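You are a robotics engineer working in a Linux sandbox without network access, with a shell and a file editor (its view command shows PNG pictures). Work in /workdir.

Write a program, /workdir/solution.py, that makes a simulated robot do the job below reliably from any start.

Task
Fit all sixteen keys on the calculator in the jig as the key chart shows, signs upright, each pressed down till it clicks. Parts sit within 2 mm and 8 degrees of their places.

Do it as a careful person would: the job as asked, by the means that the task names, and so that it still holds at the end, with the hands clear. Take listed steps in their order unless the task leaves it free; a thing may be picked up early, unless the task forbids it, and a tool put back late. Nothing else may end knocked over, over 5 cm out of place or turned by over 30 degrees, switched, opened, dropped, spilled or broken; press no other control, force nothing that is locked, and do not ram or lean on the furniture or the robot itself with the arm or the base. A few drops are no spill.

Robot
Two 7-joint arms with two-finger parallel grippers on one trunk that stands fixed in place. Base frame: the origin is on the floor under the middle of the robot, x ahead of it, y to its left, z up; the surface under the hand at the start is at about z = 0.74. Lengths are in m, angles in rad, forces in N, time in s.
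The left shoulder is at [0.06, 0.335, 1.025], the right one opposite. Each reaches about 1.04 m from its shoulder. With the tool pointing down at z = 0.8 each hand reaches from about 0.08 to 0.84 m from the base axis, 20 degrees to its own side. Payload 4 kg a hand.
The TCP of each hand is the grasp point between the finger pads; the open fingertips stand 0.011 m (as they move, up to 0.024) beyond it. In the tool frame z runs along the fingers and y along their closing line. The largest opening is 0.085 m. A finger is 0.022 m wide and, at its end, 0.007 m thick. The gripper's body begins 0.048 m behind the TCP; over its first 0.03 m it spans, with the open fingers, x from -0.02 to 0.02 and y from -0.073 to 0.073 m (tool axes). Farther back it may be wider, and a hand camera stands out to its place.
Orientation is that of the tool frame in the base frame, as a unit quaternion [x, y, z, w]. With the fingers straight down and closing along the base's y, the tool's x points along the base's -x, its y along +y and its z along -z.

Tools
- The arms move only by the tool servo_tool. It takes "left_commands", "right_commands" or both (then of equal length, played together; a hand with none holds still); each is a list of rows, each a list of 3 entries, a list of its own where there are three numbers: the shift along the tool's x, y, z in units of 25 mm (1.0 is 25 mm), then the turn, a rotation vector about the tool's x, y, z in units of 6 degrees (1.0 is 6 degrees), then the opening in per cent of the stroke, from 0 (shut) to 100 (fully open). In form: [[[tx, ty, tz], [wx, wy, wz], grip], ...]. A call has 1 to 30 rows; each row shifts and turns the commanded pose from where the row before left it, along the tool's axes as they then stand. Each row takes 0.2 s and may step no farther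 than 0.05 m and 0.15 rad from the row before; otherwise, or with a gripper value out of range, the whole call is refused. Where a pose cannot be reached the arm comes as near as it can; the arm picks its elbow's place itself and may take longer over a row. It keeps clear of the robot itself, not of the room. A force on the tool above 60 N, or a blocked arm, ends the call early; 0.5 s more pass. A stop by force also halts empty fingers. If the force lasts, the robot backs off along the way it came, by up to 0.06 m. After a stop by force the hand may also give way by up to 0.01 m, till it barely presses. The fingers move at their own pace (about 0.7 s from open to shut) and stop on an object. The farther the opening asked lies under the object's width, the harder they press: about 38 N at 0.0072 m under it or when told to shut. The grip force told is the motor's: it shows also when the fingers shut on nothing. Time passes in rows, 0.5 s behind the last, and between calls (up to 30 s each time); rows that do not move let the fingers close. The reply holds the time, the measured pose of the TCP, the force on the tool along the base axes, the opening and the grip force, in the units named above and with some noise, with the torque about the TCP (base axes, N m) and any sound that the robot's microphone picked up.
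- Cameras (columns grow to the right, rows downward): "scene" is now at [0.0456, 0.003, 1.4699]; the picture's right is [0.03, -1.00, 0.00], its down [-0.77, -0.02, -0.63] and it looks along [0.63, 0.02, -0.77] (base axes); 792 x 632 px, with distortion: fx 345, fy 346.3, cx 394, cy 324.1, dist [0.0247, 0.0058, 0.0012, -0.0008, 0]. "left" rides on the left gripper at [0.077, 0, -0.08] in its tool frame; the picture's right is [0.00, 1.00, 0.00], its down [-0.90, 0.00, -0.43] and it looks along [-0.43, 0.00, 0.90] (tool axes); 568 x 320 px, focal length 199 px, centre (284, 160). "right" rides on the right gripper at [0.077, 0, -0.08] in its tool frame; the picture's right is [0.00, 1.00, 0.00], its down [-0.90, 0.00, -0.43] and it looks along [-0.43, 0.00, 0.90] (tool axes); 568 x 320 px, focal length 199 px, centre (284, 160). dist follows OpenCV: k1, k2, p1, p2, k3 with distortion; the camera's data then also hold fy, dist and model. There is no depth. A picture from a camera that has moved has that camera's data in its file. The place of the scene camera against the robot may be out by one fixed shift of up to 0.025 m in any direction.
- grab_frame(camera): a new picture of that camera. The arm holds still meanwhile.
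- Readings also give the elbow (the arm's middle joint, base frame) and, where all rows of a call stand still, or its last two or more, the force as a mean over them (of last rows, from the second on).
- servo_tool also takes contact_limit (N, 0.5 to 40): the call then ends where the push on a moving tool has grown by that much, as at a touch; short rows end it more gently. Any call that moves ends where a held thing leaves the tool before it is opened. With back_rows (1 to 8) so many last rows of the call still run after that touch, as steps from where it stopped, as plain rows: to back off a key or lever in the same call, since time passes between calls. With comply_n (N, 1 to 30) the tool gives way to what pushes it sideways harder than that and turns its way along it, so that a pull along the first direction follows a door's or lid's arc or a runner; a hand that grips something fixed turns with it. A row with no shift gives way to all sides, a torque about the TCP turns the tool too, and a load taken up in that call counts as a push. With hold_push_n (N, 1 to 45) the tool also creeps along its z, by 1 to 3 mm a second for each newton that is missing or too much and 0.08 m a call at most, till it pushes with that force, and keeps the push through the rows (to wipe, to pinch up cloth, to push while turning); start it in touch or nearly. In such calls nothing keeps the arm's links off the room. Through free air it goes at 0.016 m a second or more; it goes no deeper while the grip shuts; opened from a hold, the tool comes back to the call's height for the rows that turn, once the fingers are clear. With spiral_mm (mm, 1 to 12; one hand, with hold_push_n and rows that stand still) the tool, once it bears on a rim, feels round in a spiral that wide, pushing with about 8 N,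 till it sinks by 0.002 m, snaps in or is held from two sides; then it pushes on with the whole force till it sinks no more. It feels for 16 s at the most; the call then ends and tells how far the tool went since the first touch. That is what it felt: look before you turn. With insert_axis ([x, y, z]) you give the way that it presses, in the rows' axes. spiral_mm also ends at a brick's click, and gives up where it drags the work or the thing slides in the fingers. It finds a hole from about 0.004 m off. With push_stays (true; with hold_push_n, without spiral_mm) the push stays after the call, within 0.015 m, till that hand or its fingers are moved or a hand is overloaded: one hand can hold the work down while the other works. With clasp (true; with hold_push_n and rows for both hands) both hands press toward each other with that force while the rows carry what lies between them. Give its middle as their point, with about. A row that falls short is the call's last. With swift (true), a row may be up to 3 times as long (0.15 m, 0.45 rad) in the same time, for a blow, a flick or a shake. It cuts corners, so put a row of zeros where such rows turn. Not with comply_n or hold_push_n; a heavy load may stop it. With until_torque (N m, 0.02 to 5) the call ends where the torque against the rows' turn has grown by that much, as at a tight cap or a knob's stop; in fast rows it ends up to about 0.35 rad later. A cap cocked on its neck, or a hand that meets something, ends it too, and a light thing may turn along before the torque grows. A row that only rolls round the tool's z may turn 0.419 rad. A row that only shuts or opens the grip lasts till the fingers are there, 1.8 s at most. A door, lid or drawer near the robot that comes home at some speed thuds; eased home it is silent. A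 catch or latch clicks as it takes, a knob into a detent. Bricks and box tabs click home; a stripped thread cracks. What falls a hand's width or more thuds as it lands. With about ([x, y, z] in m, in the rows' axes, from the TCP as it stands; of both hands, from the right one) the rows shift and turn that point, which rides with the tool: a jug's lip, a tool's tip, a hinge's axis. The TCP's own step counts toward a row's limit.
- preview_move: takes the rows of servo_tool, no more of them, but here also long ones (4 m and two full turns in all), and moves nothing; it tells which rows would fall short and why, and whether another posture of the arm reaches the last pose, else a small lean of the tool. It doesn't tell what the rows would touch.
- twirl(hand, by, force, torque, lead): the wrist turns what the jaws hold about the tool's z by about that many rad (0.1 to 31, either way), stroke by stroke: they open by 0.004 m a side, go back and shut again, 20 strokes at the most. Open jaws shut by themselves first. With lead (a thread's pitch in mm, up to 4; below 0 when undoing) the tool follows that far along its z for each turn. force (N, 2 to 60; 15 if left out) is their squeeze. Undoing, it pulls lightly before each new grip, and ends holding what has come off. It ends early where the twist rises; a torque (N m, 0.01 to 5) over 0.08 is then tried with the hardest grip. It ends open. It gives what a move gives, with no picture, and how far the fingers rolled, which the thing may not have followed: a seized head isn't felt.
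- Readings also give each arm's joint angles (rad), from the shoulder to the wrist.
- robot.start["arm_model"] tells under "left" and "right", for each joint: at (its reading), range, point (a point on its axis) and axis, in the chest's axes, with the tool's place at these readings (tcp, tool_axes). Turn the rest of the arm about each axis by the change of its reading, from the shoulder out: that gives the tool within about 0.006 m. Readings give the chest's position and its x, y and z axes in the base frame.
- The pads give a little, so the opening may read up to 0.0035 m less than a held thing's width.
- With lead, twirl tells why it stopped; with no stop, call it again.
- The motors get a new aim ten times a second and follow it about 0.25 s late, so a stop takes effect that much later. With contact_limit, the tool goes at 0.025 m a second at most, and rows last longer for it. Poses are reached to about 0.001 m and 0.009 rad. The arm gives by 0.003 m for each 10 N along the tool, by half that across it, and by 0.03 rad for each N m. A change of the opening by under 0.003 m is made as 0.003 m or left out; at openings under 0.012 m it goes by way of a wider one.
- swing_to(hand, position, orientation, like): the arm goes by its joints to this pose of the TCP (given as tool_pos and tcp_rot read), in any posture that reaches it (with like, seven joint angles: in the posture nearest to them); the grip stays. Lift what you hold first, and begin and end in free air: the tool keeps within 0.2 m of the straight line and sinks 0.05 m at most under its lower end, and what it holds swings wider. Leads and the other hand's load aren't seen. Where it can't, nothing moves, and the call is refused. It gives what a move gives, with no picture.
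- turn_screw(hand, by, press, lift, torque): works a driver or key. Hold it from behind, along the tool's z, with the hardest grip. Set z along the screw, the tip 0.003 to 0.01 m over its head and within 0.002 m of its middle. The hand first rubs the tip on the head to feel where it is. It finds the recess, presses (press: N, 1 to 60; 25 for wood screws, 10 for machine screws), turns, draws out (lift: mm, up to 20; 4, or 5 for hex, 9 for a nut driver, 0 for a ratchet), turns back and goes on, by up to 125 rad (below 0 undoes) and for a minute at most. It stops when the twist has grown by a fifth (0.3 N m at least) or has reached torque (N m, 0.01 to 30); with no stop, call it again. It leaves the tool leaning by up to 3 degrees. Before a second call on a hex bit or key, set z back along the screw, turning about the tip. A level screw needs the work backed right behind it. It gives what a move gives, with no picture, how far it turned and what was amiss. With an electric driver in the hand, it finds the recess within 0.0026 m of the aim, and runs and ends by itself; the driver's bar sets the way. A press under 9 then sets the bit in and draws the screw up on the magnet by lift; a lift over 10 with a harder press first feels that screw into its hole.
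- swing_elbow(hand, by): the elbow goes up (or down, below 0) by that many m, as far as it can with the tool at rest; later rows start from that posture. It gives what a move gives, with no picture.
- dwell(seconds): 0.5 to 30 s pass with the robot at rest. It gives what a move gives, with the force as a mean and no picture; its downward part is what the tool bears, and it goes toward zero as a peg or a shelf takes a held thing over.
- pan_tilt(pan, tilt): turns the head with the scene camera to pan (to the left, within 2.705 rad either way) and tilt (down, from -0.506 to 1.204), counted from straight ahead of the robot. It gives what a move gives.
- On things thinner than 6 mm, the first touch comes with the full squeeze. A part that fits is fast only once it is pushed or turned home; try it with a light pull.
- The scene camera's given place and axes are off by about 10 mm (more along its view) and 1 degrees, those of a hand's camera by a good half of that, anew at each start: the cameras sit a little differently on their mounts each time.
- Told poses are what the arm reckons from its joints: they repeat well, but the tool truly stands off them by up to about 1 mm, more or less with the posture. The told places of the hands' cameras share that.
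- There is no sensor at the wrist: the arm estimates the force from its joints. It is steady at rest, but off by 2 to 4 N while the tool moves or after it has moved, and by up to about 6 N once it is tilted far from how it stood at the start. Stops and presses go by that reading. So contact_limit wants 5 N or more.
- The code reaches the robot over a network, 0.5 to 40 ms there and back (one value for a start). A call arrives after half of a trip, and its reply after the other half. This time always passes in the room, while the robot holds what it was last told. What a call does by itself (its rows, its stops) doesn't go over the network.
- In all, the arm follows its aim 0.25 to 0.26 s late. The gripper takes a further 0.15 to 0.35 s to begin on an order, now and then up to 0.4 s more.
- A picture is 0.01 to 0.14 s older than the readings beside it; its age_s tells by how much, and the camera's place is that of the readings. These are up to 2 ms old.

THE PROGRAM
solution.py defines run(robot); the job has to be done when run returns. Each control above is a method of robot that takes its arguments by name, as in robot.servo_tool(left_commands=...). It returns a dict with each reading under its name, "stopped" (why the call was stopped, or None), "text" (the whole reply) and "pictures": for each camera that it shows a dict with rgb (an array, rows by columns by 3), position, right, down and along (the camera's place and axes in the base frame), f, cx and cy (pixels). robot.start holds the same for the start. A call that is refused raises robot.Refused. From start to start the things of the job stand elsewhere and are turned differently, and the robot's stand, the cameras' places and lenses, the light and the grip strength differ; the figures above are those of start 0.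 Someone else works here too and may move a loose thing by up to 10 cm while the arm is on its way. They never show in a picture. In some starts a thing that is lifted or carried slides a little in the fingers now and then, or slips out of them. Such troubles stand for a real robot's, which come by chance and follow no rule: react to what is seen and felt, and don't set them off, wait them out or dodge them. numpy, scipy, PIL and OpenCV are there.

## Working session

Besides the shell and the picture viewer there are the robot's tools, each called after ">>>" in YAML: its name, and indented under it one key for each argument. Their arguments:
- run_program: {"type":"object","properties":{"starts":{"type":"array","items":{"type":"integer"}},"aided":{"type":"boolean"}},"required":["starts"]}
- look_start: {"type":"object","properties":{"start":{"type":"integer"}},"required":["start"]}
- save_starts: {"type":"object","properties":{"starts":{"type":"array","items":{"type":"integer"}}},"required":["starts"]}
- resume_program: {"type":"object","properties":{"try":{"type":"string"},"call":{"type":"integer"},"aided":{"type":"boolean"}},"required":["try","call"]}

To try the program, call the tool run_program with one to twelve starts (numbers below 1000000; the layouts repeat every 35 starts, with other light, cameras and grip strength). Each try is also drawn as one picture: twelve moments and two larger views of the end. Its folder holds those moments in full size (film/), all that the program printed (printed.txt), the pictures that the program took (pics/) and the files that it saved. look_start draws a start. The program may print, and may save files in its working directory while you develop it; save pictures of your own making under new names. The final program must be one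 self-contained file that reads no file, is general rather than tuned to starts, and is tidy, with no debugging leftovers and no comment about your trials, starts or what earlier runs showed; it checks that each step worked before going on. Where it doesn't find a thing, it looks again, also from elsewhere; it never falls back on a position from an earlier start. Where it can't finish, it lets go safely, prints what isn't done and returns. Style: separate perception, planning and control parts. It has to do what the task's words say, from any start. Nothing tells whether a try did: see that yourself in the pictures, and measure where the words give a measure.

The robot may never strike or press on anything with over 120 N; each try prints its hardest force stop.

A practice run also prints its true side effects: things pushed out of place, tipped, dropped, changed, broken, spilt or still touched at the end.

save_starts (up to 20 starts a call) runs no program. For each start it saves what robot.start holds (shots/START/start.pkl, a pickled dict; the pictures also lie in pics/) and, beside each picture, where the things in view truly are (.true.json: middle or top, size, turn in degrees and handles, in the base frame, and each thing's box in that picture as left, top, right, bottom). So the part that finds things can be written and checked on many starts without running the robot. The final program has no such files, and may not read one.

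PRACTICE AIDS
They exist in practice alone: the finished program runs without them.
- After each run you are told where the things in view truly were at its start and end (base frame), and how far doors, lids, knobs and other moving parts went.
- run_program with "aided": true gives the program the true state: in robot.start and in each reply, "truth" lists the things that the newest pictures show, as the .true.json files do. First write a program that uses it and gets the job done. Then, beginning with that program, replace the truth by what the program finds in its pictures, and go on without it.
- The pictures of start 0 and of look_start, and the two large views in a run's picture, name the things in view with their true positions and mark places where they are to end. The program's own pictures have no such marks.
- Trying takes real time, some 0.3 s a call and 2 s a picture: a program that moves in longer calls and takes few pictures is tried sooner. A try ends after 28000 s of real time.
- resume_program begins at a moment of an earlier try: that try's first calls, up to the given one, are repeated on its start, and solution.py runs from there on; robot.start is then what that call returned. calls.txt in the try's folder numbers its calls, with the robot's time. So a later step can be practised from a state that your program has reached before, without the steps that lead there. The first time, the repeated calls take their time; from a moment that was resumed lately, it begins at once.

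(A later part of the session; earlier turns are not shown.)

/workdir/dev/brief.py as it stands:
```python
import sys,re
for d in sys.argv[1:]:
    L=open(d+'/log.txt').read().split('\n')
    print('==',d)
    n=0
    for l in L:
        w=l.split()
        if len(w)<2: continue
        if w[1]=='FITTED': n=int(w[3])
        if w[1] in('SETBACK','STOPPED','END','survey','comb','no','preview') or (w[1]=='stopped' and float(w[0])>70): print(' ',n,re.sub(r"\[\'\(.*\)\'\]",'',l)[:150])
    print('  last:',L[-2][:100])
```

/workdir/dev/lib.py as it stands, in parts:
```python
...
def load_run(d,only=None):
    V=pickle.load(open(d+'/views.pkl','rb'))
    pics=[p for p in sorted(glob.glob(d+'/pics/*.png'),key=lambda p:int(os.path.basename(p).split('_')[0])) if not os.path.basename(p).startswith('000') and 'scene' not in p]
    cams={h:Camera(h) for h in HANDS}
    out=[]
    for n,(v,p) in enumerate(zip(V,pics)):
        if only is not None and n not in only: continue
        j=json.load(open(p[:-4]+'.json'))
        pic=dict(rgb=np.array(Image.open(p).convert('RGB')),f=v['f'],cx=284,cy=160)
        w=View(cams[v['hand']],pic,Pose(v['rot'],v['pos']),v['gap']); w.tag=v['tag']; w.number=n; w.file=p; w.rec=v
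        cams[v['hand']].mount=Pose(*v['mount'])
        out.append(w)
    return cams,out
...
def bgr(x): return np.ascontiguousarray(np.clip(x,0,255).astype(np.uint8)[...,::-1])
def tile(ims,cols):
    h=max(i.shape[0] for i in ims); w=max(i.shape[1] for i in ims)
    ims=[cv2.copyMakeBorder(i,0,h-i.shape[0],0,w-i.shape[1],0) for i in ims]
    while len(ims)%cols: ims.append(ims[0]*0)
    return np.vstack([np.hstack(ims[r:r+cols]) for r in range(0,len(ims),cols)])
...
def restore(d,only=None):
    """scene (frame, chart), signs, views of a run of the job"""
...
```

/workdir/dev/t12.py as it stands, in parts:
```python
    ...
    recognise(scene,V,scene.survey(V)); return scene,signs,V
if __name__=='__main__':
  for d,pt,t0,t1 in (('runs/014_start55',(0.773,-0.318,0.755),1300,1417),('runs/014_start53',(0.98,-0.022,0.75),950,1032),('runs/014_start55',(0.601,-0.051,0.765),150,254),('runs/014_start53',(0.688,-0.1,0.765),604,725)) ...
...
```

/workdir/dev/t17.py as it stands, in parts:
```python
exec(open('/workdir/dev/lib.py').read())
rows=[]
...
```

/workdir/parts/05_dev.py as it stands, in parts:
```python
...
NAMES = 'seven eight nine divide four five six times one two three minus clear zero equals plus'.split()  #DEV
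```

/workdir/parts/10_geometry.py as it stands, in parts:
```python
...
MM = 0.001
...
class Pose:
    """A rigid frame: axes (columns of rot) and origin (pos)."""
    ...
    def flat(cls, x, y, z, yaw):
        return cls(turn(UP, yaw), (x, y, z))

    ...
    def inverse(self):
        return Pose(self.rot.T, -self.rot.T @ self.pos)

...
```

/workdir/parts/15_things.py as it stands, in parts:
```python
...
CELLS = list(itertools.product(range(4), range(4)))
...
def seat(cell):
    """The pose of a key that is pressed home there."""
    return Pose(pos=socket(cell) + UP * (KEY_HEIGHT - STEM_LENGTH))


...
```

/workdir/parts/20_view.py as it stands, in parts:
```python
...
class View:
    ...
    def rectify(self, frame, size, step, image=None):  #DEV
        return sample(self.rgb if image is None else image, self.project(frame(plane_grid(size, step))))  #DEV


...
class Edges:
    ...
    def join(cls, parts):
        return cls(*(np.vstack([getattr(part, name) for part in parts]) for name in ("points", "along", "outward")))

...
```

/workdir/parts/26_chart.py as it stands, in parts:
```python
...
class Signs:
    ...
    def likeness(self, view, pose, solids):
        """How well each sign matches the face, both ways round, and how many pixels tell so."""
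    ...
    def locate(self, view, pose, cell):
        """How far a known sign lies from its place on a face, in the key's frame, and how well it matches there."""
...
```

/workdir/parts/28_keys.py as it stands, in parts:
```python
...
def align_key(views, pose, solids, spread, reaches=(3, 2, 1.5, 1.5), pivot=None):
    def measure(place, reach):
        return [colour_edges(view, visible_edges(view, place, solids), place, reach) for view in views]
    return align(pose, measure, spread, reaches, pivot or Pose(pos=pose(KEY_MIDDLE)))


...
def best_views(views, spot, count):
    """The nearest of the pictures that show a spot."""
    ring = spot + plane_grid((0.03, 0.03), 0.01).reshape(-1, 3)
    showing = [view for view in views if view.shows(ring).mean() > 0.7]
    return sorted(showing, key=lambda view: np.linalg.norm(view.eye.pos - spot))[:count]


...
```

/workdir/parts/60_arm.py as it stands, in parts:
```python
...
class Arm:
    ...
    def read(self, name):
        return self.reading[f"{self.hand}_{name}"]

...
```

```bash
cd /workdir && python3 dev/brief.py runs/019_start1015 runs/019_start71035 | grep -v "last:"; grep -v "trim\|spot" runs/019_start1015/log.txt | cut -c1-170 | sed -n 1,110p
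```

```text
== runs/019_start1015
  0  109.2 survey 26 views 16 keys  real 125 cpu 6 mem 258
  8  364.7 SETBACK a key has slid in the fingers
  8  391.2 survey 12 views 8 keys  real 585 cpu 31 mem 347
  16  816.5 survey 12 views 0 keys  real 1539 cpu 87 mem 347
  16  831.2 comb 5 views 0 keys 1 missing real 1596 cpu 127 mem 347
  16  880.8 comb 5 views 0 keys 1 missing real 1672 cpu 163 mem 347
  16  937.0 comb 5 views 0 keys 1 missing real 1759 cpu 200 mem 347
  16 1070.8 survey 12 views 0 keys  real 1933 cpu 236 mem 347
  16 1094.7 comb 5 views 0 keys 1 missing real 2005 cpu 278 mem 347
  16 1144.2 comb 5 views 0 keys 1 missing real 2083 cpu 313 mem 347
  16 1200.4 comb 5 views 0 keys 1 missing real 2169 cpu 351 mem 347
  16 1342.4 survey 12 views 0 keys  real 2349 cpu 384 mem 347
  16 1363.4 comb 5 views 0 keys 1 missing real 2421 cpu 424 mem 347
  16 1413.1 comb 5 views 0 keys 1 missing real 2504 cpu 460 mem 347
  16 1469.3 comb 5 views 0 keys 1 missing real 2622 cpu 498 mem 347
== runs/019_start71035
  0  144.1 survey 26 views 15 keys  real 197 cpu 35 mem 348
  0  167.6 comb 5 views 15 keys 1 missing real 261 cpu 71 mem 348
  0  222.2 comb 5 views 16 keys 0 missing real 320 cpu 81 mem 348
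  6  428.2 SETBACK no readable key at [ 0.6  -0.05  0.76]
  6  535.8 survey 12 views 9 keys  real 863 cpu 140 mem 367
  6  558.8 comb 5 views 10 keys 0 missing real 922 cpu 149 mem 367
  15  952.2 SETBACK no readable key at [ 0.6  -0.05  0.76]
  15 1054.9 survey 12 views 0 keys  real 1875 cpu 219 mem 367
  15 1078.4 comb 5 views 1 keys 0 missing real 1911 cpu 228 mem 367
  16 1156.6 END [] real 2041 cpu 241 mem 367
   8.2 park left [0.328, 0.768, -0.463, 1.066, 0.319, 1.375, 2.304]
  17.4 stopped right stopped in row 9 (right hand): the force on the tool changed by as much as was asked; the commanded pose now lies on the row's line, as far along as 
  18.2 touch right 765.69 765.62 [0.6, -4.4, 6.7]
  34.7 calibrated right (648.2 50.9 739.7 y-90 t0) -89.99 0.58 [-2.01 -5.48 15.53  3.84 -0.18 -1.4 ] 7 7
  34.7 park right [0.529, 1.148, -0.241, 0.628, 0.222, 1.375, -1.642]
  44.4 untangled [-0.4, 0.117, -0.019, 1.965, 0.005, 1.061, 2.321]
  50.2 stopped left stopped in row 9 (left hand): the force on the tool changed by as much as was asked; the commanded pose now lies on the row's line, as far along as th
  50.9 touch left 765.22 765.22 [-1.1, 1.2, 4.8]
  70.3 calibrated left (648.2 50.8 739.2 y-90 t0) -90.06 0.55 [  1.53   7.15   4.29  -7.63  -8.17 -11.13] 7 7
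  79.2 chart True
  81.0 chart True
  83.0 chart True
  83.0 chart (-5.8 262.8 111.5 y5 t60) 1.0
  95.0 park left [-0.335, 0.45, -0.524, 1.894, 0.286, 0.871, 2.498]
 109.2 survey 26 views 16 keys ['(671.5 224.9 739.7 y-90 t0)', '(671.5 -124.1 739.7 y-90 t0)'] real 125 cpu 6 mem 258
 109.2 KEY (463.8 25.0 759.7 y137 t0)
 115.4   study 30 (463.8 25.0 759.7 y137 t0) ev 136.09 sh 0.52 newest 0.6
 115.4   read plus rev False lead 80.57 turn 13.23 like 0.99
 115.4   plan right seats 17.0 0.0 4.5 lean 0.0 -0.0 tip [ 0.    0.   -5.25] (615.1 10.4 775.7 y-90 t0) [0.49, 0.85, -0.403, 1.478, 0.384, 0.897, 2.388]
 124.2   pregrasp 31 [-0.36 -0.58  0.  ] 0.97 share 0.55 57.06
 124.2   read plus rev False lead 89.32 turn 6.28 like 0.99
 129.7   gripped 16.8 25.0 [-0.38 -0.31 -0.54]
 131.2   held 32 [ 0.18  0.03 -0.02] [-0.    0.03 -0.02] 0.52 share 0.36 sign [-0. -0.  0.] 0.96
 136.6   hover 33 [ 0.19 -0.09  0.  ] 0.02 slide [-0.53 -0.13  0.  ] 0.95 16.8
 141.9   push 4.08 [-0.49 -0.36] [2.1, -1.7, 4.6]
 142.7   deeper 4.18 [2.3, -1.6, 4.8]
 148.2 heard snap
 148.2   press -0.34 [-0.31  0.18] [-2.2, -3.3, 12.0] ['snap']
 149.1 FITTED plus 1 real 172 cpu 8 mem 345
 149.1 KEY (490.5 -40.6 759.7 y-2 t0)
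 150.8   study 34 (490.5 -40.6 759.7 y-2 t0) ev 151.02 sh 0.59 newest 0.57
 150.8   read times rev True lead 211.17 turn 3.2 like 0.98
 150.8   plan right seats 22.0 0.0 4.5 lean 0.0 -0.0 tip [ 0.    0.   -5.42] (659.1 10.4 775.7 y-90 t0) [0.646, 0.766, 0.089, 1.571, -0.082, 0.806, 1.21]
 153.4   pregrasp 35 [-0.09 -0.16  0.  ] 0.71 share 0.53 60.31
 153.4   read times rev True lead 273.5 turn 2.11 like 0.98
 157.4   gripped 22.0 24.7 [-0.36  0.14 -0.37]
 158.9   held 36 [-0.84 -0.   -0.1 ] [-0.45 -0.   -0.1 ] 1.11 share 0.38 sign [ 0. -0.  0.] 0.95
 163.4   hover 37 [ 0.01 -0.2  -0.01] 0.06 slide [ 0.13 -0.27  0.  ] 0.97 22.0
 167.7   push 2.79 [0.45 0.26] [0.9, -2.4, 5.8]
 168.5   deeper 4.49 [0.5, -2.2, 5.3]
 174.9 heard snap
 174.9   press -0.25 [ 0.8  -0.26] [-0.9, -3.0, 10.1] ['snap']
 175.7 FITTED times 2 real 218 cpu 10 mem 347
 175.7 KEY (494.7 -102.7 759.7 y84 t0)
 177.8   study 38 (494.9 -102.1 759.7 y85 t0) ev 178.13 sh 0.68 newest 0.63
 177.8   read clear rev True lead 250.23 turn 261.77 like 0.97
 177.8   plan right seats 22.0 0.0 4.5 lean 0.0 -0.0 tip [ 0.    0.   -5.42] (615.2 91.4 775.7 y-90 t0) [0.782, 0.756, 0.483, 1.688, -0.456, 0.812, -0.003]
 180.9   pregrasp 39 [ 0.14 -0.14  0.  ] 2.51 share 0.6 61.32
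 180.9   read clear rev False lead 285.66 turn 302.27 like 0.97
 184.9   gripped 22.0 24.9 [ 0.36  0.18 -0.77]
 186.4   held 40 [-0.07  0.01  0.01] [0.02 0.01 0.01] 0.27 share 0.54 sign [ 0. -0.  0.] 0.95
 189.7   hover 41 [ 0.24  0.03 -0.01] 0.0 slide [ 0.13 -0.27  0.  ] 0.97 22.0
 194.9   push 2.5 [ 0.26 -0.04] [2.4, -1.4, 6.8]
 195.6   deeper 2.6 [2.2, -1.7, 7.7]
 201.0 heard snap
 201.0   press -0.19 [ 0.29 -3.11] [-0.6, 0.6, 8.6] ['snap']
 201.7 FITTED clear 3 real 263 cpu 12 mem 347
 201.7 KEY (500.8 161.4 759.7 y37 t0)
 203.3   study 42 (500.9 161.3 759.7 y38 t0) ev 206.84 sh 0.8 newest 0.81
 203.3   read seven rev True lead 150.53 turn 167.52 like 0.99
 203.3   plan left seats 22.0 0.0 4.5 lean 0.0 -0.0 tip [ 0.    0.   -5.42] (681.2 91.4 775.7 y-90 t0) [-0.665, 0.131, -0.314, 1.955, 0.047, 1.061, 2.276]
 203.3 park right [1.005, 1.087, 0.45, 0.897, -0.415, 1.229, -0.188]
 211.4   pregrasp 43 [-0.7  -0.61  0.  ] 0.7 share 0.84 60.47
 211.4   read seven rev False lead 204.41 turn 217.62 like 0.99
 215.4   gripped 22.0 24.5 [0.56 0.19 0.  ]
 217.0   held 44 [-0.35 -0.   -0.06] [-0.39  0.   -0.06] 0.12 share 0.66 sign [ 0. -0.  0.] 0.98
 220.3   hover 45 [-0.01 -0.58 -0.  ] 0.16 slide [ 0.27 -0.27  0.  ] 0.96 22.0
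 225.8   push 3.63 [-0.46  0.06] [-2.4, -1.5, 3.6]
 226.5   deeper 4.53 [-2.6, -0.8, 3.3]
 232.8 heard snap
 232.8   press -0.7 [0.06 0.51] [-3.5, 1.0, 8.7] ['snap']
 233.6 FITTED seven 4 real 309 cpu 14 mem 347
 233.6 KEY (507.6 222.6 759.7 y49 t0)
 235.6   study 46 (507.7 222.5 759.7 y50 t0) ev 181.75 sh 0.77 newest 0.66
 235.6   read equals rev True lead 119.56 turn 3.14 like 0.97
 235.6   plan left seats 17.0 0.0 4.5 lean -0.0 -0.0 tip [ 0.    0.   -5.25] (615.1 37.4 775.7 y-90 t0) [0.508, 0.698, 0.421, 1.798, -0.41, 0.731, 0.017]
 238.9   pregrasp 47 [-0.12  0.67  0.  ] 0.51 share 0.77 58.39
 238.9   read equals rev False lead 155.68 turn 1.61 like 0.97
 242.9   gripped 17.2 24.3 [-0.11  0.49 -0.56]
 244.5   held 48 [-0.27  0.01 -0.03] [-0.35  0.01 -0.03] 0.23 share 0.56 sign [-0. -0.  0.] 0.94
 250.1   hover 49 [-0.41 -0.6  -0.01] -0.11 slide [-0.93 -0.27  0.  ] 0.97 17.2
 252.2   push 2.56 [ 0.29 -0.93] [-1.0, -0.6, 4.0]
 252.9   deeper 3.95 [-1.1, -1.6, 3.9]
 259.2 heard snap
 259.2   press -0.44 [-0.11  0.55] [-4.0, 1.3, 9.0] ['snap']
 259.9 FITTED equals 5 real 352 cpu 15 mem 347
 259.9 KEY (524.9 74.0 759.7 y17 t0)
 261.4   study 50 (524.8 74.1 759.7 y17 t0) ev 213.55 sh 0.84 newest 0.8
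 261.4   read one rev True lead 347.23 turn 242.61 like 0.98
 261.4   plan left seats 22.0 0.0 4.5 lean 0.0 -0.0 tip [ 0.    0.   -5.42] (637.2 91.4 775.7 y-90 t0) [0.515, 0.789, 0.021, 1.522, -0.016, 0.833, 1.19]
 264.2   pregrasp 51 [-0.53 -0.32  0.  ] 0.37 share 0.85 60.46
 264.2   read one rev False lead 362.13 turn 250.3 like 0.98
 268.2   gripped 22.0 24.7 [-0.49 -0.14 -0.5 ]
 269.8   held 52 [-0.22  0.   -0.05] [-0.32 -0.   -0.05] 0.29 share 0.7 sign [ 0. -0.  0.] 0.96
 274.0   hover 53 [-0.06 -0.83 -0.01] -0.05 slide [ 0.27 -0.53  0.  ] 0.95 22.0
 276.1   push 2.83 [-0.64 -0.41] [-0.7, 0.5, 3.1]
 276.9   deeper 4.73 [-1.8, -0.2, 4.2]
 283.2 heard snap
 283.2   press -0.78 [-0.09  0.44] [-3.3, -0.6, 8.5] ['snap']
 283.9 FITTED one 6 real 401 cpu 17 mem 347
 283.9 KEY (531.4 115.7 759.7 y61 t0)
 285.5   study 54 (531.4 115.5 759.7 y61 t0) ev 208.79 sh 0.8 newest 0.83
 285.5   read three rev True lead 157.44 turn 225.88 like 0.98
 285.5   plan left seats 22.0 0.0 4.5 lean 0.0 -0.0 tip [ 0.    0.   -5.42] (637.1 37.4 775.7 y-90 t0) [0.616, 0.775, 0.314, 1.583, -0.3, 0.826, 0.272]
 288.5   pregrasp 55 [-0.28 -0.28  0.  ] 0.26 share 0.84 60.17
 288.5   read three rev False lead 188.41 turn 273.16 like 0.98
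 292.5   gripped 22.0 25.1 [ 0.06  0.02 -0.2 ]
 294.0   held 56 [-0.32 -0.   -0.09] [-0.48  0.   -0.09] 0.45 share 0.74 sign [ 0. -0.  0.] 0.98
 297.0   hover 57 [-0.34 -0.85 -0.02] -0.02 slide [ 0.13 -0.13  0.  ] 0.97 22.0
 300.6   push 3.68 [-0.41  0.16] [0.2, 1.4, 3.0]
```

```bash
cd /workdir && grep -h "check\|read eight" runs/019_start1015/log.txt; echo; grep -h "check eight\|read eight" runs/01[4569]_start*/log.txt | awk '{print $2,$4,$5,$6,$7,$8,$9,$10,$11}' | column -c 200
```

```text
 343.2   read eight rev True lead 77.13 turn 38.28 like 0.99
 346.1   read eight rev False lead 101.61 turn 50.83 like 0.99
 401.4   read eight rev True lead 97.63 turn 46.94 like 0.99
 409.2   read eight rev False lead 122.06 turn 56.92 like 0.99
 686.6 check seven seven False 95.62 92.19 0.98
 686.6 check eight eight False 124.22 64.4 0.99
 686.6 check nine six True 0.35 57.77 0.93
 686.6 check divide divide True 9.32 5.43 0.98
 686.6 check four four False 186.22 218.07 0.99
 686.6 check five five False 117.88 111.31 0.98
 686.6 check six six False 116.88 147.93 0.98
 686.6 check times times True 79.78 7.7 0.98
 686.6 check one one False 119.92 73.22 0.99
 686.6 check two two False 129.54 115.61 0.98
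 686.6 check three three False 98.75 146.37 0.98
 686.6 check minus minus True 108.12 0.75 0.98
 686.6 check clear clear False 174.25 180.55 0.98
 686.6 check zero zero False 125.15 14.05 0.99
 686.6 check equals equals True 110.96 7.75 0.98
 686.6 check plus plus True 49.42 12.85 0.99
bash: column: command not found
```

```bash
cd /workdir && python3 - <<'EOF'
import glob,collections,numpy as np
R=collections.defaultdict(list)
for f in sorted(glob.glob('runs/01[4569]_start*/log.txt')):
    for l in open(f):
        w=l.split()
        if len(w)>2 and w[1]=='check': R['check '+w[2]].append((float(w[5]),float(w[6]),float(w[7]),w[3],f.split('/')[1]))
        if len(w)>2 and w[1]=='read': R['read '+w[2]].append((float(w[6]),float(w[8]),float(w[10]),w[2],f.split('/')[1]))
for k in sorted(R):
    r=R[k]
    print('%-13s'%k,len(r),'lead',np.sort([x[0] for x in r])[:4],'turn',np.sort([x[1] for x in r])[:4],'like',np.sort([x[2] for x in r])[:4])
EOF
cat > dev/t18.py <<'EOF'
exec(open('/workdir/dev/lib.py').read())
log=lambda *a:None
d=sys.argv[1]
VV=pickle.load(open(d+'/views.pkl','rb'))
idx=[n for n,v in enumerate(VV) if v['tag']=='check'][:3]
scene,signs,V=restore(d,idx)
T=[]
for name in sys.argv[2:]:
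    cell=CELLS[NAMES.index(name)]; home=scene.frame@seat(cell)
    for v in V:
        face=align_key([v],home,[],[MM,MM,1e-5,1e-5,1e-5,0.02],(2,1.5))
        lk,px=signs.likeness(v,face,[]); lk0,_=signs.likeness(v,home,[])
        print(name,(home.inverse()@face).pos*1000,lk[NAMES.index(name)],lk.max(),px,'unaligned',lk0[NAMES.index(name)])
        T.append(bgr(v.rectify(home,(0.03,0.026),0.0001)))
cv2.imwrite('v/a.png',tile(T,3))
EOF
python3 dev/t18.py runs/019_start1015 nine divide
```

```text
check clear   30 lead [ 89.94 124.   132.03 133.09] turn [ 94.84 130.4  136.03 137.47] like [0.96 0.96 0.97 0.97]
check divide  30 lead [ 9.32  9.5  20.36 24.69] turn [0.86 1.08 1.19 1.37] like [0.96 0.96 0.96 0.97]
check eight   30 lead [65.14 69.03 72.4  76.69] turn [31.83 42.81 44.3  46.35] like [0.96 0.96 0.97 0.97]
check equals  30 lead [64.28 91.16 94.13 97.37] turn [0.22 0.23 0.4  1.27] like [0.96 0.96 0.97 0.97]
check five    30 lead [80.89 83.36 91.11 93.02] turn [82.33 86.89 89.97 90.65] like [0.95 0.96 0.96 0.96]
check four    30 lead [ 71.28 119.73 126.23 132.16] turn [ 89.88 145.89 150.66 155.39] like [0.97 0.97 0.97 0.97]
check minus   30 lead [58.61 87.53 90.01 92.06] turn [0.06 0.75 0.81 0.82] like [0.97 0.97 0.97 0.97]
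check nine    30 lead [ 0.35 76.45 81.61 82.47] turn [ 57.77 105.64 112.27 113.29] like [0.93 0.95 0.95 0.96]
check one     30 lead [ 66.03 108.57 111.02 119.92] turn [58.3  73.22 76.22 79.24] like [0.96 0.97 0.97 0.97]
check plus    30 lead [28.37 43.79 43.9  47.54] turn [0.81 1.34 1.59 1.83] like [0.96 0.97 0.98 0.98]
check seven   30 lead [ 65.3   93.7   95.62 106.27] turn [49.55 78.09 92.19 98.98] like [0.96 0.97 0.97 0.97]
check six     30 lead [62.08 65.14 67.38 76.9 ] turn [ 90.72  99.72 101.43 112.02] like [0.95 0.95 0.95 0.96]
check three   30 lead [70.61 74.25 76.38 76.91] turn [103.34 108.73 111.74 112.16] like [0.96 0.97 0.97 0.97]
check times   30 lead [ 79.78 119.63 130.38 130.66] turn [0.59 0.84 1.27 1.68] like [0.96 0.97 0.97 0.97]
check two     30 lead [ 85.99  95.6  102.89 102.94] turn [85.12 92.17 97.67 99.87] like [0.97 0.97 0.97 0.97]
check zero    30 lead [82.04 83.85 84.97 88.24] turn [0.04 0.35 0.53 0.67] like [0.97 0.97 0.97 0.97]
read clear    70 lead [73.51 77.44 78.06 84.51] turn [77.31 78.38 82.5  86.79] like [0.95 0.95 0.95 0.95]
read divide   68 lead [11.15 12.13 15.96 18.42] turn [0.24 0.3  0.31 0.34] like [0.95 0.96 0.96 0.96]
read eight    71 lead [38.53 39.37 46.31 49.29] turn [15.18 19.67 20.82 23.08] like [0.95 0.95 0.96 0.96]
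read equals   68 lead [ 3.25 51.71 53.8  61.89] turn [0.15 0.15 0.22 0.46] like [0.44 0.97 0.97 0.97]
read five     67 lead [25.89 46.26 47.73 48.18] turn [21.32 41.69 41.92 42.42] like [0.96 0.96 0.96 0.96]
read four     67 lead [73.28 76.88 77.34 79.12] turn [90.39 92.5  93.5  94.23] like [0.95 0.97 0.97 0.97]
read minus    67 lead [34.6  35.71 48.31 57.98] turn [0.02 0.27 0.32 0.36] like [0.93 0.96 0.96 0.96]
read nine     66 lead [31.62 36.77 47.33 47.76] turn [44.85 59.93 63.74 67.17] like [0.94 0.95 0.95 0.95]
read one      66 lead [69.65 70.91 79.07 98.75] turn [49.59 50.62 58.76 68.93] like [0.97 0.97 0.97 0.97]
read plus     66 lead [25.6  29.14 32.8  34.72] turn [0.22 0.32 0.41 0.45] like [0.96 0.97 0.97 0.97]
read seven    69 lead [ 3.31 23.23 26.66 48.75] turn [ 2.68 21.95 31.63 51.86] like [0.61 0.7  0.95 0.96]
read six      66 lead [45.45 50.63 63.29 64.07] turn [64.42 77.33 88.47 92.52] like [0.95 0.95 0.96 0.96]
read three    71 lead [44.45 48.55 48.83 51.09] turn [66.98 72.34 73.13 73.78] like [0.94 0.95 0.95 0.95]
read times    67 lead [68.58 74.01 79.6  83.64] turn [0.18 0.22 0.6  1.04] like [0.94 0.95 0.97 0.97]
read two      64 lead [62.7  65.32 69.07 72.06] turn [54.54 54.66 61.76 64.31] like [0.95 0.96 0.96 0.96]
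read zero     68 lead [50.04 61.25 61.96 64.99] turn [0.11 0.22 0.33 0.34] like [0.96 0.96 0.97 0.97]
nine [-0.04 -0.28  0.  ] [0.97 0.82] 0.9706947987383013 323.9527098028104 unaligned [0.96 0.84]
nine [ 0.1   0.11 -0.  ] [0.68 0.8 ] 0.8880627631430789 604.0769163201454 unaligned [0.73 0.81]
nine [-0.96 -0.83 -0.  ] [0.97 0.81] 0.9688776199561273 403.14110541933246 unaligned [0.86 0.84]
divide [-0.78 -0.14 -0.  ] [0.97 0.98] 0.9791301238083723 361.62764495231613 unaligned [0.98 0.97]
divide [ 0.45 -0.57 -0.  ] [0.45 0.45] 0.5853482742658361 686.3558546874067 unaligned [0.41 0.42]
divide [ 1.   -0.77  0.  ] [0.73 0.77] 0.7653484871345642 316.2989122830018 unaligned [0.87 0.93]
```

View /workdir/v/a.png

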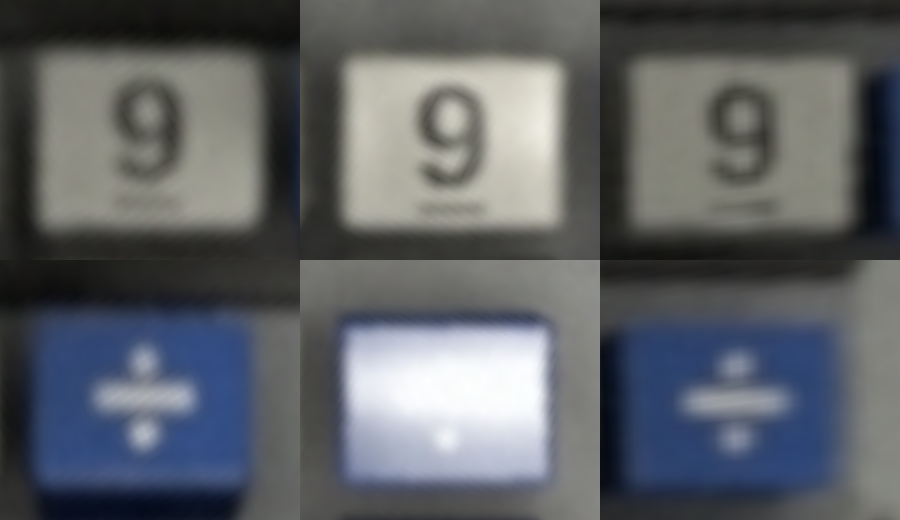

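```bash
cd /workdir && cat > dev/t19.py <<'EOF'
exec(open('/workdir/dev/lib.py').read())
import collections
log=lambda *a:None
S=int(sys.argv[1])
R=collections.defaultdict(list); t0=time.process_time(); n=0
for d in sorted(glob.glob('runs/01[569]_start*')):
    VV=pickle.load(open(d+'/views.pkl','rb'))
    idx=[n for n,v in enumerate(VV) if v['tag']=='check'][:3]
    scene,signs,V=restore(d,idx)
    signs.pictures=np.pad(signs.pictures,((0,0),(S-2,S-2),(S-2,S-2)),mode='edge')
    for name in ['six','nine','eight','divide','plus','three','five']:
        k=NAMES.index(name); home=scene.frame@seat(CELLS[k])
        for v in V:
            face=align_key([v],home,[],[MM,MM,1e-5,1e-5,1e-5,0.02],(2,1.5))
            for off in (0,-0.8,0.8) if name in('six','nine','eight') else (0,):
                lk,px=signs.likeness(v,face@Pose(pos=(0,off*MM,0)),[]); n+=1
                odds=-px/16*np.log(1.03-np.maximum(lk,0)**2)
                own=odds[k,0] if name not in('divide','plus') else odds[k].max()
                rest=odds.copy(); rest[k,0]=-1e9
                if name in('divide','plus'): rest[k,1]=-1e9
                R[name,off].append(own-rest.max())
print('shift',S,'cpu per call %.3f'%((time.process_time()-t0)/n))
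for k in R: print(k,np.sort(R[k])[:5],'median %.1f'%np.median(R[k]))
EOF
for s in 2 3 4 5; do python3 dev/t19.py $s > /tmp/s$s.txt & done; wait; cat /tmp/s[2345].txt
```

```text
shift 2 cpu per call 0.024
('six', 0) [15.64 16.5  16.66 19.63 19.83] median 32.1
('six', -0.8) [16.64 17.3  17.51 17.64 19.59] median 31.4
('six', 0.8) [-25.85  -9.87  -7.47  -4.42  -3.74] median 8.3
('nine', 0) [-32.09   1.66   8.85  11.95  12.78] median 32.7
('nine', -0.8) [ 1.76 13.28 14.76 16.39 18.3 ] median 31.2
('nine', 0.8) [-25.73 -17.41 -13.81 -12.15 -11.94] median 7.0
('eight', 0) [5.58 7.77 8.01 8.4  8.68] median 18.4
('eight', -0.8) [ 7.76  8.09 11.42 11.67 11.73] median 28.2
('eight', 0.8) [-0.4   0.09  1.06  1.56  1.92] median 17.1
('divide', 0) [-7.78 -3.73 -0.96  0.13  1.53] median 16.1
('plus', 0) [0.48 4.24 5.2  8.91 9.75] median 18.5
('three', 0) [21.81 22.25 23.47 23.5  23.83] median 30.6
('five', 0) [19.96 20.64 24.64 25.37 26.24] median 34.4
shift 3 cpu per call 0.034
('six', 0) [ 6.08  7.    9.65  9.86 13.08] median 24.4
('six', -0.8) [15.02 16.55 17.58 18.67 20.89] median 31.7
('six', 0.8) [-4.41 -3.68 -2.24 -0.85 -0.49] median 6.8
('nine', 0) [-19.01   2.41   2.67   7.38   7.64] median 24.5
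('nine', -0.8) [ 1.76 11.31 15.3  16.74 17.85] median 31.3
('nine', 0.8) [-24.22  -7.    -5.67  -4.59  -4.52] median 6.8
('eight', 0) [5.6  7.77 8.01 8.39 8.68] median 18.1
('eight', -0.8) [5.37 7.86 8.15 9.01 9.14] median 19.2
('eight', 0.8) [4.72 4.96 5.5  6.65 6.93] median 17.8
('divide', 0) [-7.71 -2.74 -1.3   0.18  1.51] median 16.1
('plus', 0) [2.71 4.97 5.27 8.9  9.67] median 18.7
('three', 0) [21.81 22.25 23.47 23.5  23.83] median 30.6
('five', 0) [18.73 18.8  21.84 22.39 22.78] median 32.0
shift 4 cpu per call 0.045
('six', 0) [4.13 4.92 5.17 5.63 5.83] median 13.3
('six', -0.8) [15.01 16.04 16.46 17.58 18.67] median 31.2
('six', 0.8) [-3.68 -2.24 -0.85 -0.48 -0.4 ] median 6.8
('nine', 0) [-8.35  0.74  2.44  2.67  4.12] median 12.2
('nine', -0.8) [ 1.76  7.7  10.65 12.27 14.22] median 30.9
('nine', 0.8) [-18.8   -5.61  -4.52  -4.16  -3.7 ] median 6.8
('eight', 0) [5.6  7.77 8.01 8.39 8.68] median 18.1
('eight', -0.8) [5.37 7.63 8.15 8.81 9.01] median 17.9
('eight', 0.8) [4.75 4.98 5.51 6.66 6.93] median 17.8
('divide', 0) [-7.71 -1.3   0.18  1.47  1.51] median 16.1
('plus', 0) [4.97 5.27 6.9  8.9  9.67] median 18.7
('three', 0) [21.81 22.25 23.47 23.5  23.83] median 30.6
('five', 0) [18.73 18.8  21.84 22.4  22.72] median 32.0
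shift 5 cpu per call 0.064
('six', 0) [2.11 4.13 4.54 4.92 5.17] median 10.5
('six', -0.8) [ 6.34  7.65  9.85 11.32 11.75] median 23.0
('six', 0.8) [-3.68 -2.24 -0.85 -0.48 -0.4 ] median 6.8
('nine', 0) [-8.35  0.74  2.44  2.67  4.12] median 11.8
('nine', -0.8) [1.76 5.58 6.9  7.7  8.85] median 23.1
('nine', 0.8) [-11.51  -5.6   -4.52  -4.16  -3.7 ] median 6.8
('eight', 0) [5.6  7.77 8.01 8.39 8.68] median 18.1
('eight', -0.8) [5.37 7.63 8.15 8.81 9.01] median 17.9
('eight', 0.8) [4.75 4.98 5.51 6.66 6.93] median 17.8
('divide', 0) [-7.71 -1.3   0.18  1.51  2.18] median 16.1
('plus', 0) [4.97 5.27 8.9  9.41 9.67] median 18.7
('three', 0) [21.81 22.25 23.47 23.5  23.83] median 30.6
('five', 0) [18.73 18.8  21.84 22.4  22.72] median 32.0
```

```bash
cd /workdir && cat > dev/t20.py <<'EOF'
exec(open('/workdir/dev/lib.py').read())
import collections,re
log=lambda *a:None
def cases(d):
    L=open(d+'/log.txt').read().split('\n'); out=[]; views=[]
    for n,l in enumerate(L):
        w=l.split()
        if len(w)<2: continue
        if w[1]=='KEY': views=[]
        if w[1]=='study':
            m=re.search(r'study (\d+) \(([-\d.]+) ([-\d.]+) ([-\d.]+) y([-\d]+) t(\d+)',l); views.append(int(m[1])); pose=[float(x) for x in m.groups()[1:]]
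        if w[1]=='read' and 'study' in L[n-1]: rev=w[4]=='True'
        if w[1]=='pregrasp' and 'read' in L[n+1] and pose[4]==0:
            out.append((L[n+1].split()[2],Pose.flat(*np.array(pose[:3])*MM,np.radians(pose[3]+180*rev)),views+[int(w[2])]))
    return out
if __name__=='__main__':
    D=[]
    for d in sorted(glob.glob('runs/01[4569]_start*')):
        C=cases(d)
        scene,signs,V=restore(d)
        surv=[v for v in V if v.tag in('survey','cal')][:26]
        for name,pose,idx in C:
            if name not in ('six','nine'): continue
            k=NAMES.index(name); row=[]
            for v in [V[i] for i in idx]+best_views(surv,pose.pos,3):
                face=align_key([v],pose,[],[MM,MM,1e-5,1e-5,1e-5,0.02],(2,1.5))
                lk,px=signs.likeness(v,face,[])
                odds=-px/16*np.log(1.03-np.maximum(lk,0)**2)
                rest=odds.copy(); rest[k,0]=-1e9
                off,m=signs.locate(v,face,CELLS[k])
                row.append((odds[k,0]-rest.max(),off[1]*1000,px))
                D.append((v.tag in('study','pregrasp'),*row[-1]))
            print(d[9:],name,' | '.join('%5.1f %4.1f'%r[:2] for r in row))
    D=np.array(D)
    for c in (1,0):
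        E=D[D[:,0]==c]; print(c,len(E),np.percentile(E[:,1],[0,2,10,50]),E[:,2].mean(),E[:,2].std(),np.median(E[:,3]))
EOF
python3 dev/t20.py
```

```text
start48 six  45.7 -0.1 |  43.0 -0.4 |  75.6 -0.1 |  13.6 -0.1 |  14.7 -0.1
start48 nine  32.8 -0.1 |  22.1 -0.3 |  24.4 -0.3 |   6.9 -0.3 |  -0.9 -0.9
start53 six  34.8 -0.5 |  24.5 -0.3 |  31.2 -0.3 |  28.8 -0.4 |  35.1 -0.1
start53 nine  31.4 -0.3 |  28.7 -0.1 |   5.5 -0.1 |   7.1  0.1 |   1.8 -0.3
start55 six  38.8 -0.1 |  31.7 -0.1 |  29.3  0.0 |  19.8 -0.1 |  22.7 -0.1
start55 nine  34.3 -0.1 |  37.4 -0.1 |  33.6 -0.1 |  -0.3  5.5 |  -0.3 -0.9 |  -0.2  2.8
start63 six  38.5  0.0 |  37.3 -0.1 |  57.0 -0.1 |  60.6 -0.1 |  59.3 -0.1
start63 nine  42.7 -0.3 |  39.0 -0.3 |  31.7 -0.3 |  -0.4  3.7 |  -0.4 -1.9 |  -0.4 -4.9
start64 six  41.8 -0.1 |  16.8 -0.5 |  10.8  0.1 |   5.6 -0.3 |  30.2 -0.1
start64 nine  37.4  0.1 |  27.8 -0.1 |  14.8 -0.1 |  32.8 -0.1 |   6.4 -0.1
start70 nine  40.0 -0.1 |  26.4 -0.3 |  66.3 -0.1 |  49.0 -0.1 |  42.5  0.0
start70 six  36.7  0.0 |  28.5  0.1 |  18.3  0.1 |  11.3  0.0 |   7.1 -0.1
start77 six  33.2 -0.1 |  27.5 -0.3 |  35.5 -0.1 |  17.3 -0.3 |  23.0 -0.3
start77 six  21.1 -0.3 |  18.8 -0.1 |  -0.4 -3.6 |  -0.6  4.0 |  -1.0 -3.6
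start77 nine  29.9 -0.1 |  22.5 -0.3 |  66.9 -0.3 |  40.2 -0.1 |  18.8 -0.3
start89 nine  41.2 -0.3 |  26.1  0.1 |  12.9 -0.1 |  17.2 -0.1 |  10.5  0.0
start89 six  40.0 -0.3 |  28.6 -0.1 |  52.4 -0.1 |  66.2  0.1 |  33.7 -0.1
start44 six  29.2 -0.1 |  27.7 -0.1 |  70.2 -0.3 |  36.4 -0.1 |  38.8 -0.1
start44 nine  53.3 -0.1 |  27.2 -0.3 |  17.7 -0.1 |  48.8 -0.1 |  25.2 -0.1
start45 nine  29.7 -0.3 |  32.0 -0.1 |  20.9 -0.1 |   4.8 -0.1 |   9.8 -0.3
start45 six  40.3  0.0 |  34.7 -0.1 |  23.0  0.1 |  50.6 -0.1 |  25.6 -0.1 |  65.5 -0.1
start46 nine  30.2 -0.1 |  25.3 -0.3 |  29.9 -0.1 |  28.1 -0.3 |  19.3  0.1
start46 six  30.6 -0.1 |  25.8 -0.3 |  63.6 -0.3 |  40.9 -0.3 |  31.9 -0.1
start51 six  29.8 -0.3 |  19.8 -0.3 |  77.8 -0.1 |  63.3  0.0 |  22.8 -0.1
start51 nine  28.4 -0.1 |  28.8 -0.1 |   7.3  0.1 |   6.7 -0.1 |   2.3 -0.1
start60 six  37.4  0.0 |  26.2 -0.3 |  59.3 -0.1 |  35.7 -0.1 |  68.8 -0.1
start60 nine  46.3  0.1 |  37.6 -0.1 |  77.3 -0.1 |  43.7 -0.4 |  12.5 -0.5
start67 nine  27.4  0.0 |  31.1 -0.1 |  64.6  0.0 |   7.8  0.0 |  17.5  0.0
start67 six  32.2 -0.3 |  29.1 -0.1 |  87.6 -0.1 |  28.6 -0.3 |  19.4 -0.3
start88 six  26.7 -0.3 |  22.9 -0.1 |  30.7 -0.3 |  26.7 -0.3 |  28.1 -0.3
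start88 nine  27.9 -0.1 |  27.8 -0.1 |   5.7  0.0 |   6.0 -0.3 |   1.7 -0.3
start90 six  30.8 -0.1 |  30.1 -0.1 |  30.9  0.0 |   6.5 -0.1 |  15.6 -0.3
start90 nine  27.1 -0.1 |  30.8 -0.1 |  28.1 -0.1 |  -0.4 -3.3 |  -0.8 -4.5 |  -0.8  5.6
start36 six  35.8 -0.1 |  32.6 -0.1 |  29.6 -0.1 |  10.3  0.0 |  12.5  0.0
start36 nine  27.5 -0.1 |  23.9 -0.1 |  36.0 -0.4 |  -0.3 -4.0 |  -0.7 -2.1 |  -1.7 -4.9
start39 six  41.2 -0.1 |  30.6 -0.1 |  65.4 -0.1 |  39.2 -0.1 |  63.9 -0.1
start39 nine  40.1  0.0 |  30.8 -0.1 |  29.2 -0.3 |  -1.7 -3.5 |  -1.2 -1.7 |  -0.7  1.1
start41 nine  44.6 -0.3 |  25.6 -0.3 |  14.9 -0.3 |  14.2 -0.3 |   7.0 -0.4
start41 six  45.4 -0.1 |  38.3 -0.1 |  10.0  0.0 |   2.2 -0.5 |   6.6 -0.3
start43 six  28.0 -0.1 |  23.1 -0.3 |  48.0 -0.3 |  63.4 -0.1 |  11.7  0.1
start43 nine  30.1 -0.1 |  30.9 -0.3 |   4.7  0.3 |   1.1 -0.4 |   1.1  0.3
start43 nine  23.5  0.0 |  24.5 -0.1 |  -0.4  4.5 |  -0.5  3.6 |  -0.5  2.7
start49 nine  46.5 -0.1 |  38.9 -0.3 |  86.9 -0.3 |   9.2 -0.1 |  15.4 -0.3
start49 six  37.4 -0.3 |  26.5 -0.1 |  27.6 -0.1 |  -0.8 -1.7 |  -0.6 -1.9 |  -0.3 -4.3
start50 nine  33.9 -0.3 |  26.3 -0.3 |  -0.5 -0.1 |  23.5 -0.1 |  18.6 -0.3
start50 six  36.9 -0.3 |  33.8 -0.1 |  25.6 -0.1 |  52.7 -0.1 |  24.5 -0.3
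start61 nine  26.7 -0.1 |  27.9 -0.1 |  54.9 -0.1 |  35.9 -0.1 |  51.2 -0.3
start61 six  28.3 -0.1 |  25.1 -0.1 |   8.2 -0.1 |   2.2 -0.4 |   9.7 -0.1
start62 nine  23.7 -0.1 |  22.7 -0.1 |   3.2  0.1 |   0.7 -1.1 |   2.0 -0.8
start62 six  31.9 -0.3 |  20.6 -0.1 |  29.4 -0.3 |  25.9 -0.3 |  18.4 -0.3
start1005 six  28.4 -0.1 |  27.5 -0.1 |  47.3 -0.1 |  38.8  0.1 |  36.0 -0.1
start1005 nine  29.2  0.1 |  34.5 -0.1 |  54.0  0.0 |  51.9 -0.3 |  52.7 -0.1
start1013 nine  29.8 -0.3 |  35.2 -0.3 |  49.1 -0.1 |  89.2 -0.1 |  13.9 -0.1
start1013 six  39.2 -0.1 |  25.7 -0.1 |  46.7 -0.1 |  37.1 -0.1 |  41.9 -0.1
start1015 nine  38.7 -0.4 |  32.3 -0.3 |  91.0 -0.1 |  55.3 -0.1 |   2.9 -0.5
start1015 six  43.0 -0.1 |  22.0  0.0 |  18.2  0.1 |   9.8 -0.1 |   4.6  0.3
start11 nine  23.6 -0.1 |  19.0 -0.1 |  24.2 -0.3 |  19.8 -0.1 |   9.8 -0.1
start11 six  23.9  0.0 |  18.8 -0.1 |  70.3 -0.4 |  41.5 -0.1 |  31.5 -0.3
start27 nine  44.1 -0.1 |  38.2 -0.3 |   5.2 -0.1 |   1.8  0.3 |   1.9 -0.1
start27 six  38.9 -0.3 |  28.6 -0.1 |  69.9 -0.3 |  44.6 -0.1 |  22.5 -0.1
start34 nine  41.9 -0.3 |  38.2  0.3 |  58.6  0.0 |  53.9 -0.1 |  33.4 -0.1
start34 six  29.7 -0.3 |  21.6 -0.1 |  47.4  0.0 |  37.6 -0.3 |  13.6  0.1
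start71023 six  37.4 -0.1 |  29.4 -0.3 |  70.1 -0.3 |  71.3  0.0 |   0.0 -0.1
start71023 nine  32.9 -0.1 |  27.1 -0.1 |   6.6 -0.1 |   6.3 -0.1 |   1.4 -0.1
start71035 six  42.6 -0.1 |  28.5 -0.3 |  38.0 -0.1 |  41.4 -0.1 |  45.3  0.1
start71035 nine  39.2  0.0 |  37.9 -0.1 |  34.5 -0.1 |  -0.2  5.5 |  -0.1 -4.1 |  -0.3  0.5
1 140 [16.79 18.98 23.06 30.14] -0.16 0.11732467500521518 403.4750158497748
0 198 [-1.7  -0.93 -0.36 19.57] -0.19124579124579127 1.350284385048934 354.5505226951449
```

```bash
cd /workdir && awk '$1>816.4 && $1<832' runs/019_start1015/log.txt | cut -c1-150 | awk '/spot 1296/ || /comb/ || (/spot/ && $0 ~ /\[6[6-9]/)' | head -60
```

```text
 816.5   spot 1296 [841.13 140.45 753.61] (848.9 132.7 791.6 y94 t80) ev -17.38 sh -0.12 3 True
 831.2   spot 18 [672.16  78.88 775.69] (668.9 71.8 795.7 y82 t0) ev -4.11 sh -0.02 5 True
 831.2   spot 18 [672.15  50.88 775.69] (679.3 36.7 785.7 y86 t0) ev 35.56 sh 0.18 5 True
 831.2   spot 18 [672.18 106.88 775.69] (668.9 93.5 795.7 y80 t0) ev -40.24 sh -0.19 5 True
 831.2   spot 18 [672.14  22.88 775.69] (679.4 36.6 785.7 y85 t0) ev 36.08 sh 0.19 5 True
 831.2   spot 18 [672.12  -5.12 775.69] (673.6 10.8 785.7 y91 t0) ev -11.73 sh -0.06 5 True
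 831.2   spot 18 [672.19 134.88 755.69] (676.8 121.3 765.7 y1 t0) ev -30.48 sh -0.22 4 True
 831.2   spot 18 [672.11 -33.12 755.69] (661.6 -18.2 765.7 y-1 t0) ev -45.39 sh -0.28 5 True
 831.2   spot 1296 [672.14  22.88 775.69] (658.3 38.6 765.5 y90 t174) ev 109.03 sh 0.42 5 False
 831.2   spot 1296 [672.15  50.88 775.69] (658.2 65.2 765.6 y-89 t176) ev 117.29 sh 0.44 5 False
 831.2   spot 1296 [644.16  78.89 775.69] (658.1 65.2 765.6 y-89 t176) ev 116.76 sh 0.43 5 False
 831.2   spot 1296 [644.15  50.89 775.69] (657.8 38.6 765.5 y90 t176) ev 121.97 sh 0.46 5 False
 831.2   spot 1296 [644.14  22.89 775.69] (658.3 38.6 765.4 y90 t175) ev 110.17 sh 0.43 5 False
 831.2   spot 1296 [616.14  22.91 775.69] (614.3 38.4 764.8 y89 t175) ev 80.04 sh 0.34 5 False
 831.2   spot 1296 [672.16  78.88 775.69] (658.2 65.2 765.5 y91 t176) ev 117.5 sh 0.44 5 False
 831.2   spot 1296 [616.16  78.91 775.69] (614.0 65.1 765.3 y-90 t177) ev 83.32 sh 0.33 5 False
 831.2   spot 1296 [672.12  -5.12 775.69] (657.9 10.4 766.5 y90 t175) ev 41.87 sh 0.16 5 False
 831.2   spot 1296 [700.14  22.86 776.68] (691.0 37.5 769.2 y89 t141) ev 25.15 sh 0.1 5 True
 831.2   spot 1296 [616.15  50.91 775.69] (614.0 65.2 765.3 y89 t177) ev 86.9 sh 0.33 5 False
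 831.2   spot 1296 [616.18 106.91 775.69] (613.3 91.7 764.5 y88 t165) ev 32.24 sh 0.19 4 False
 831.2   spot 1296 [616.12  -5.09 775.69] (615.1 9.9 766.4 y-89 t173) ev 6.15 sh 0.04 3 False
 831.2 comb 5 views 0 keys 1 missing real 1596 cpu 127 mem 347
```

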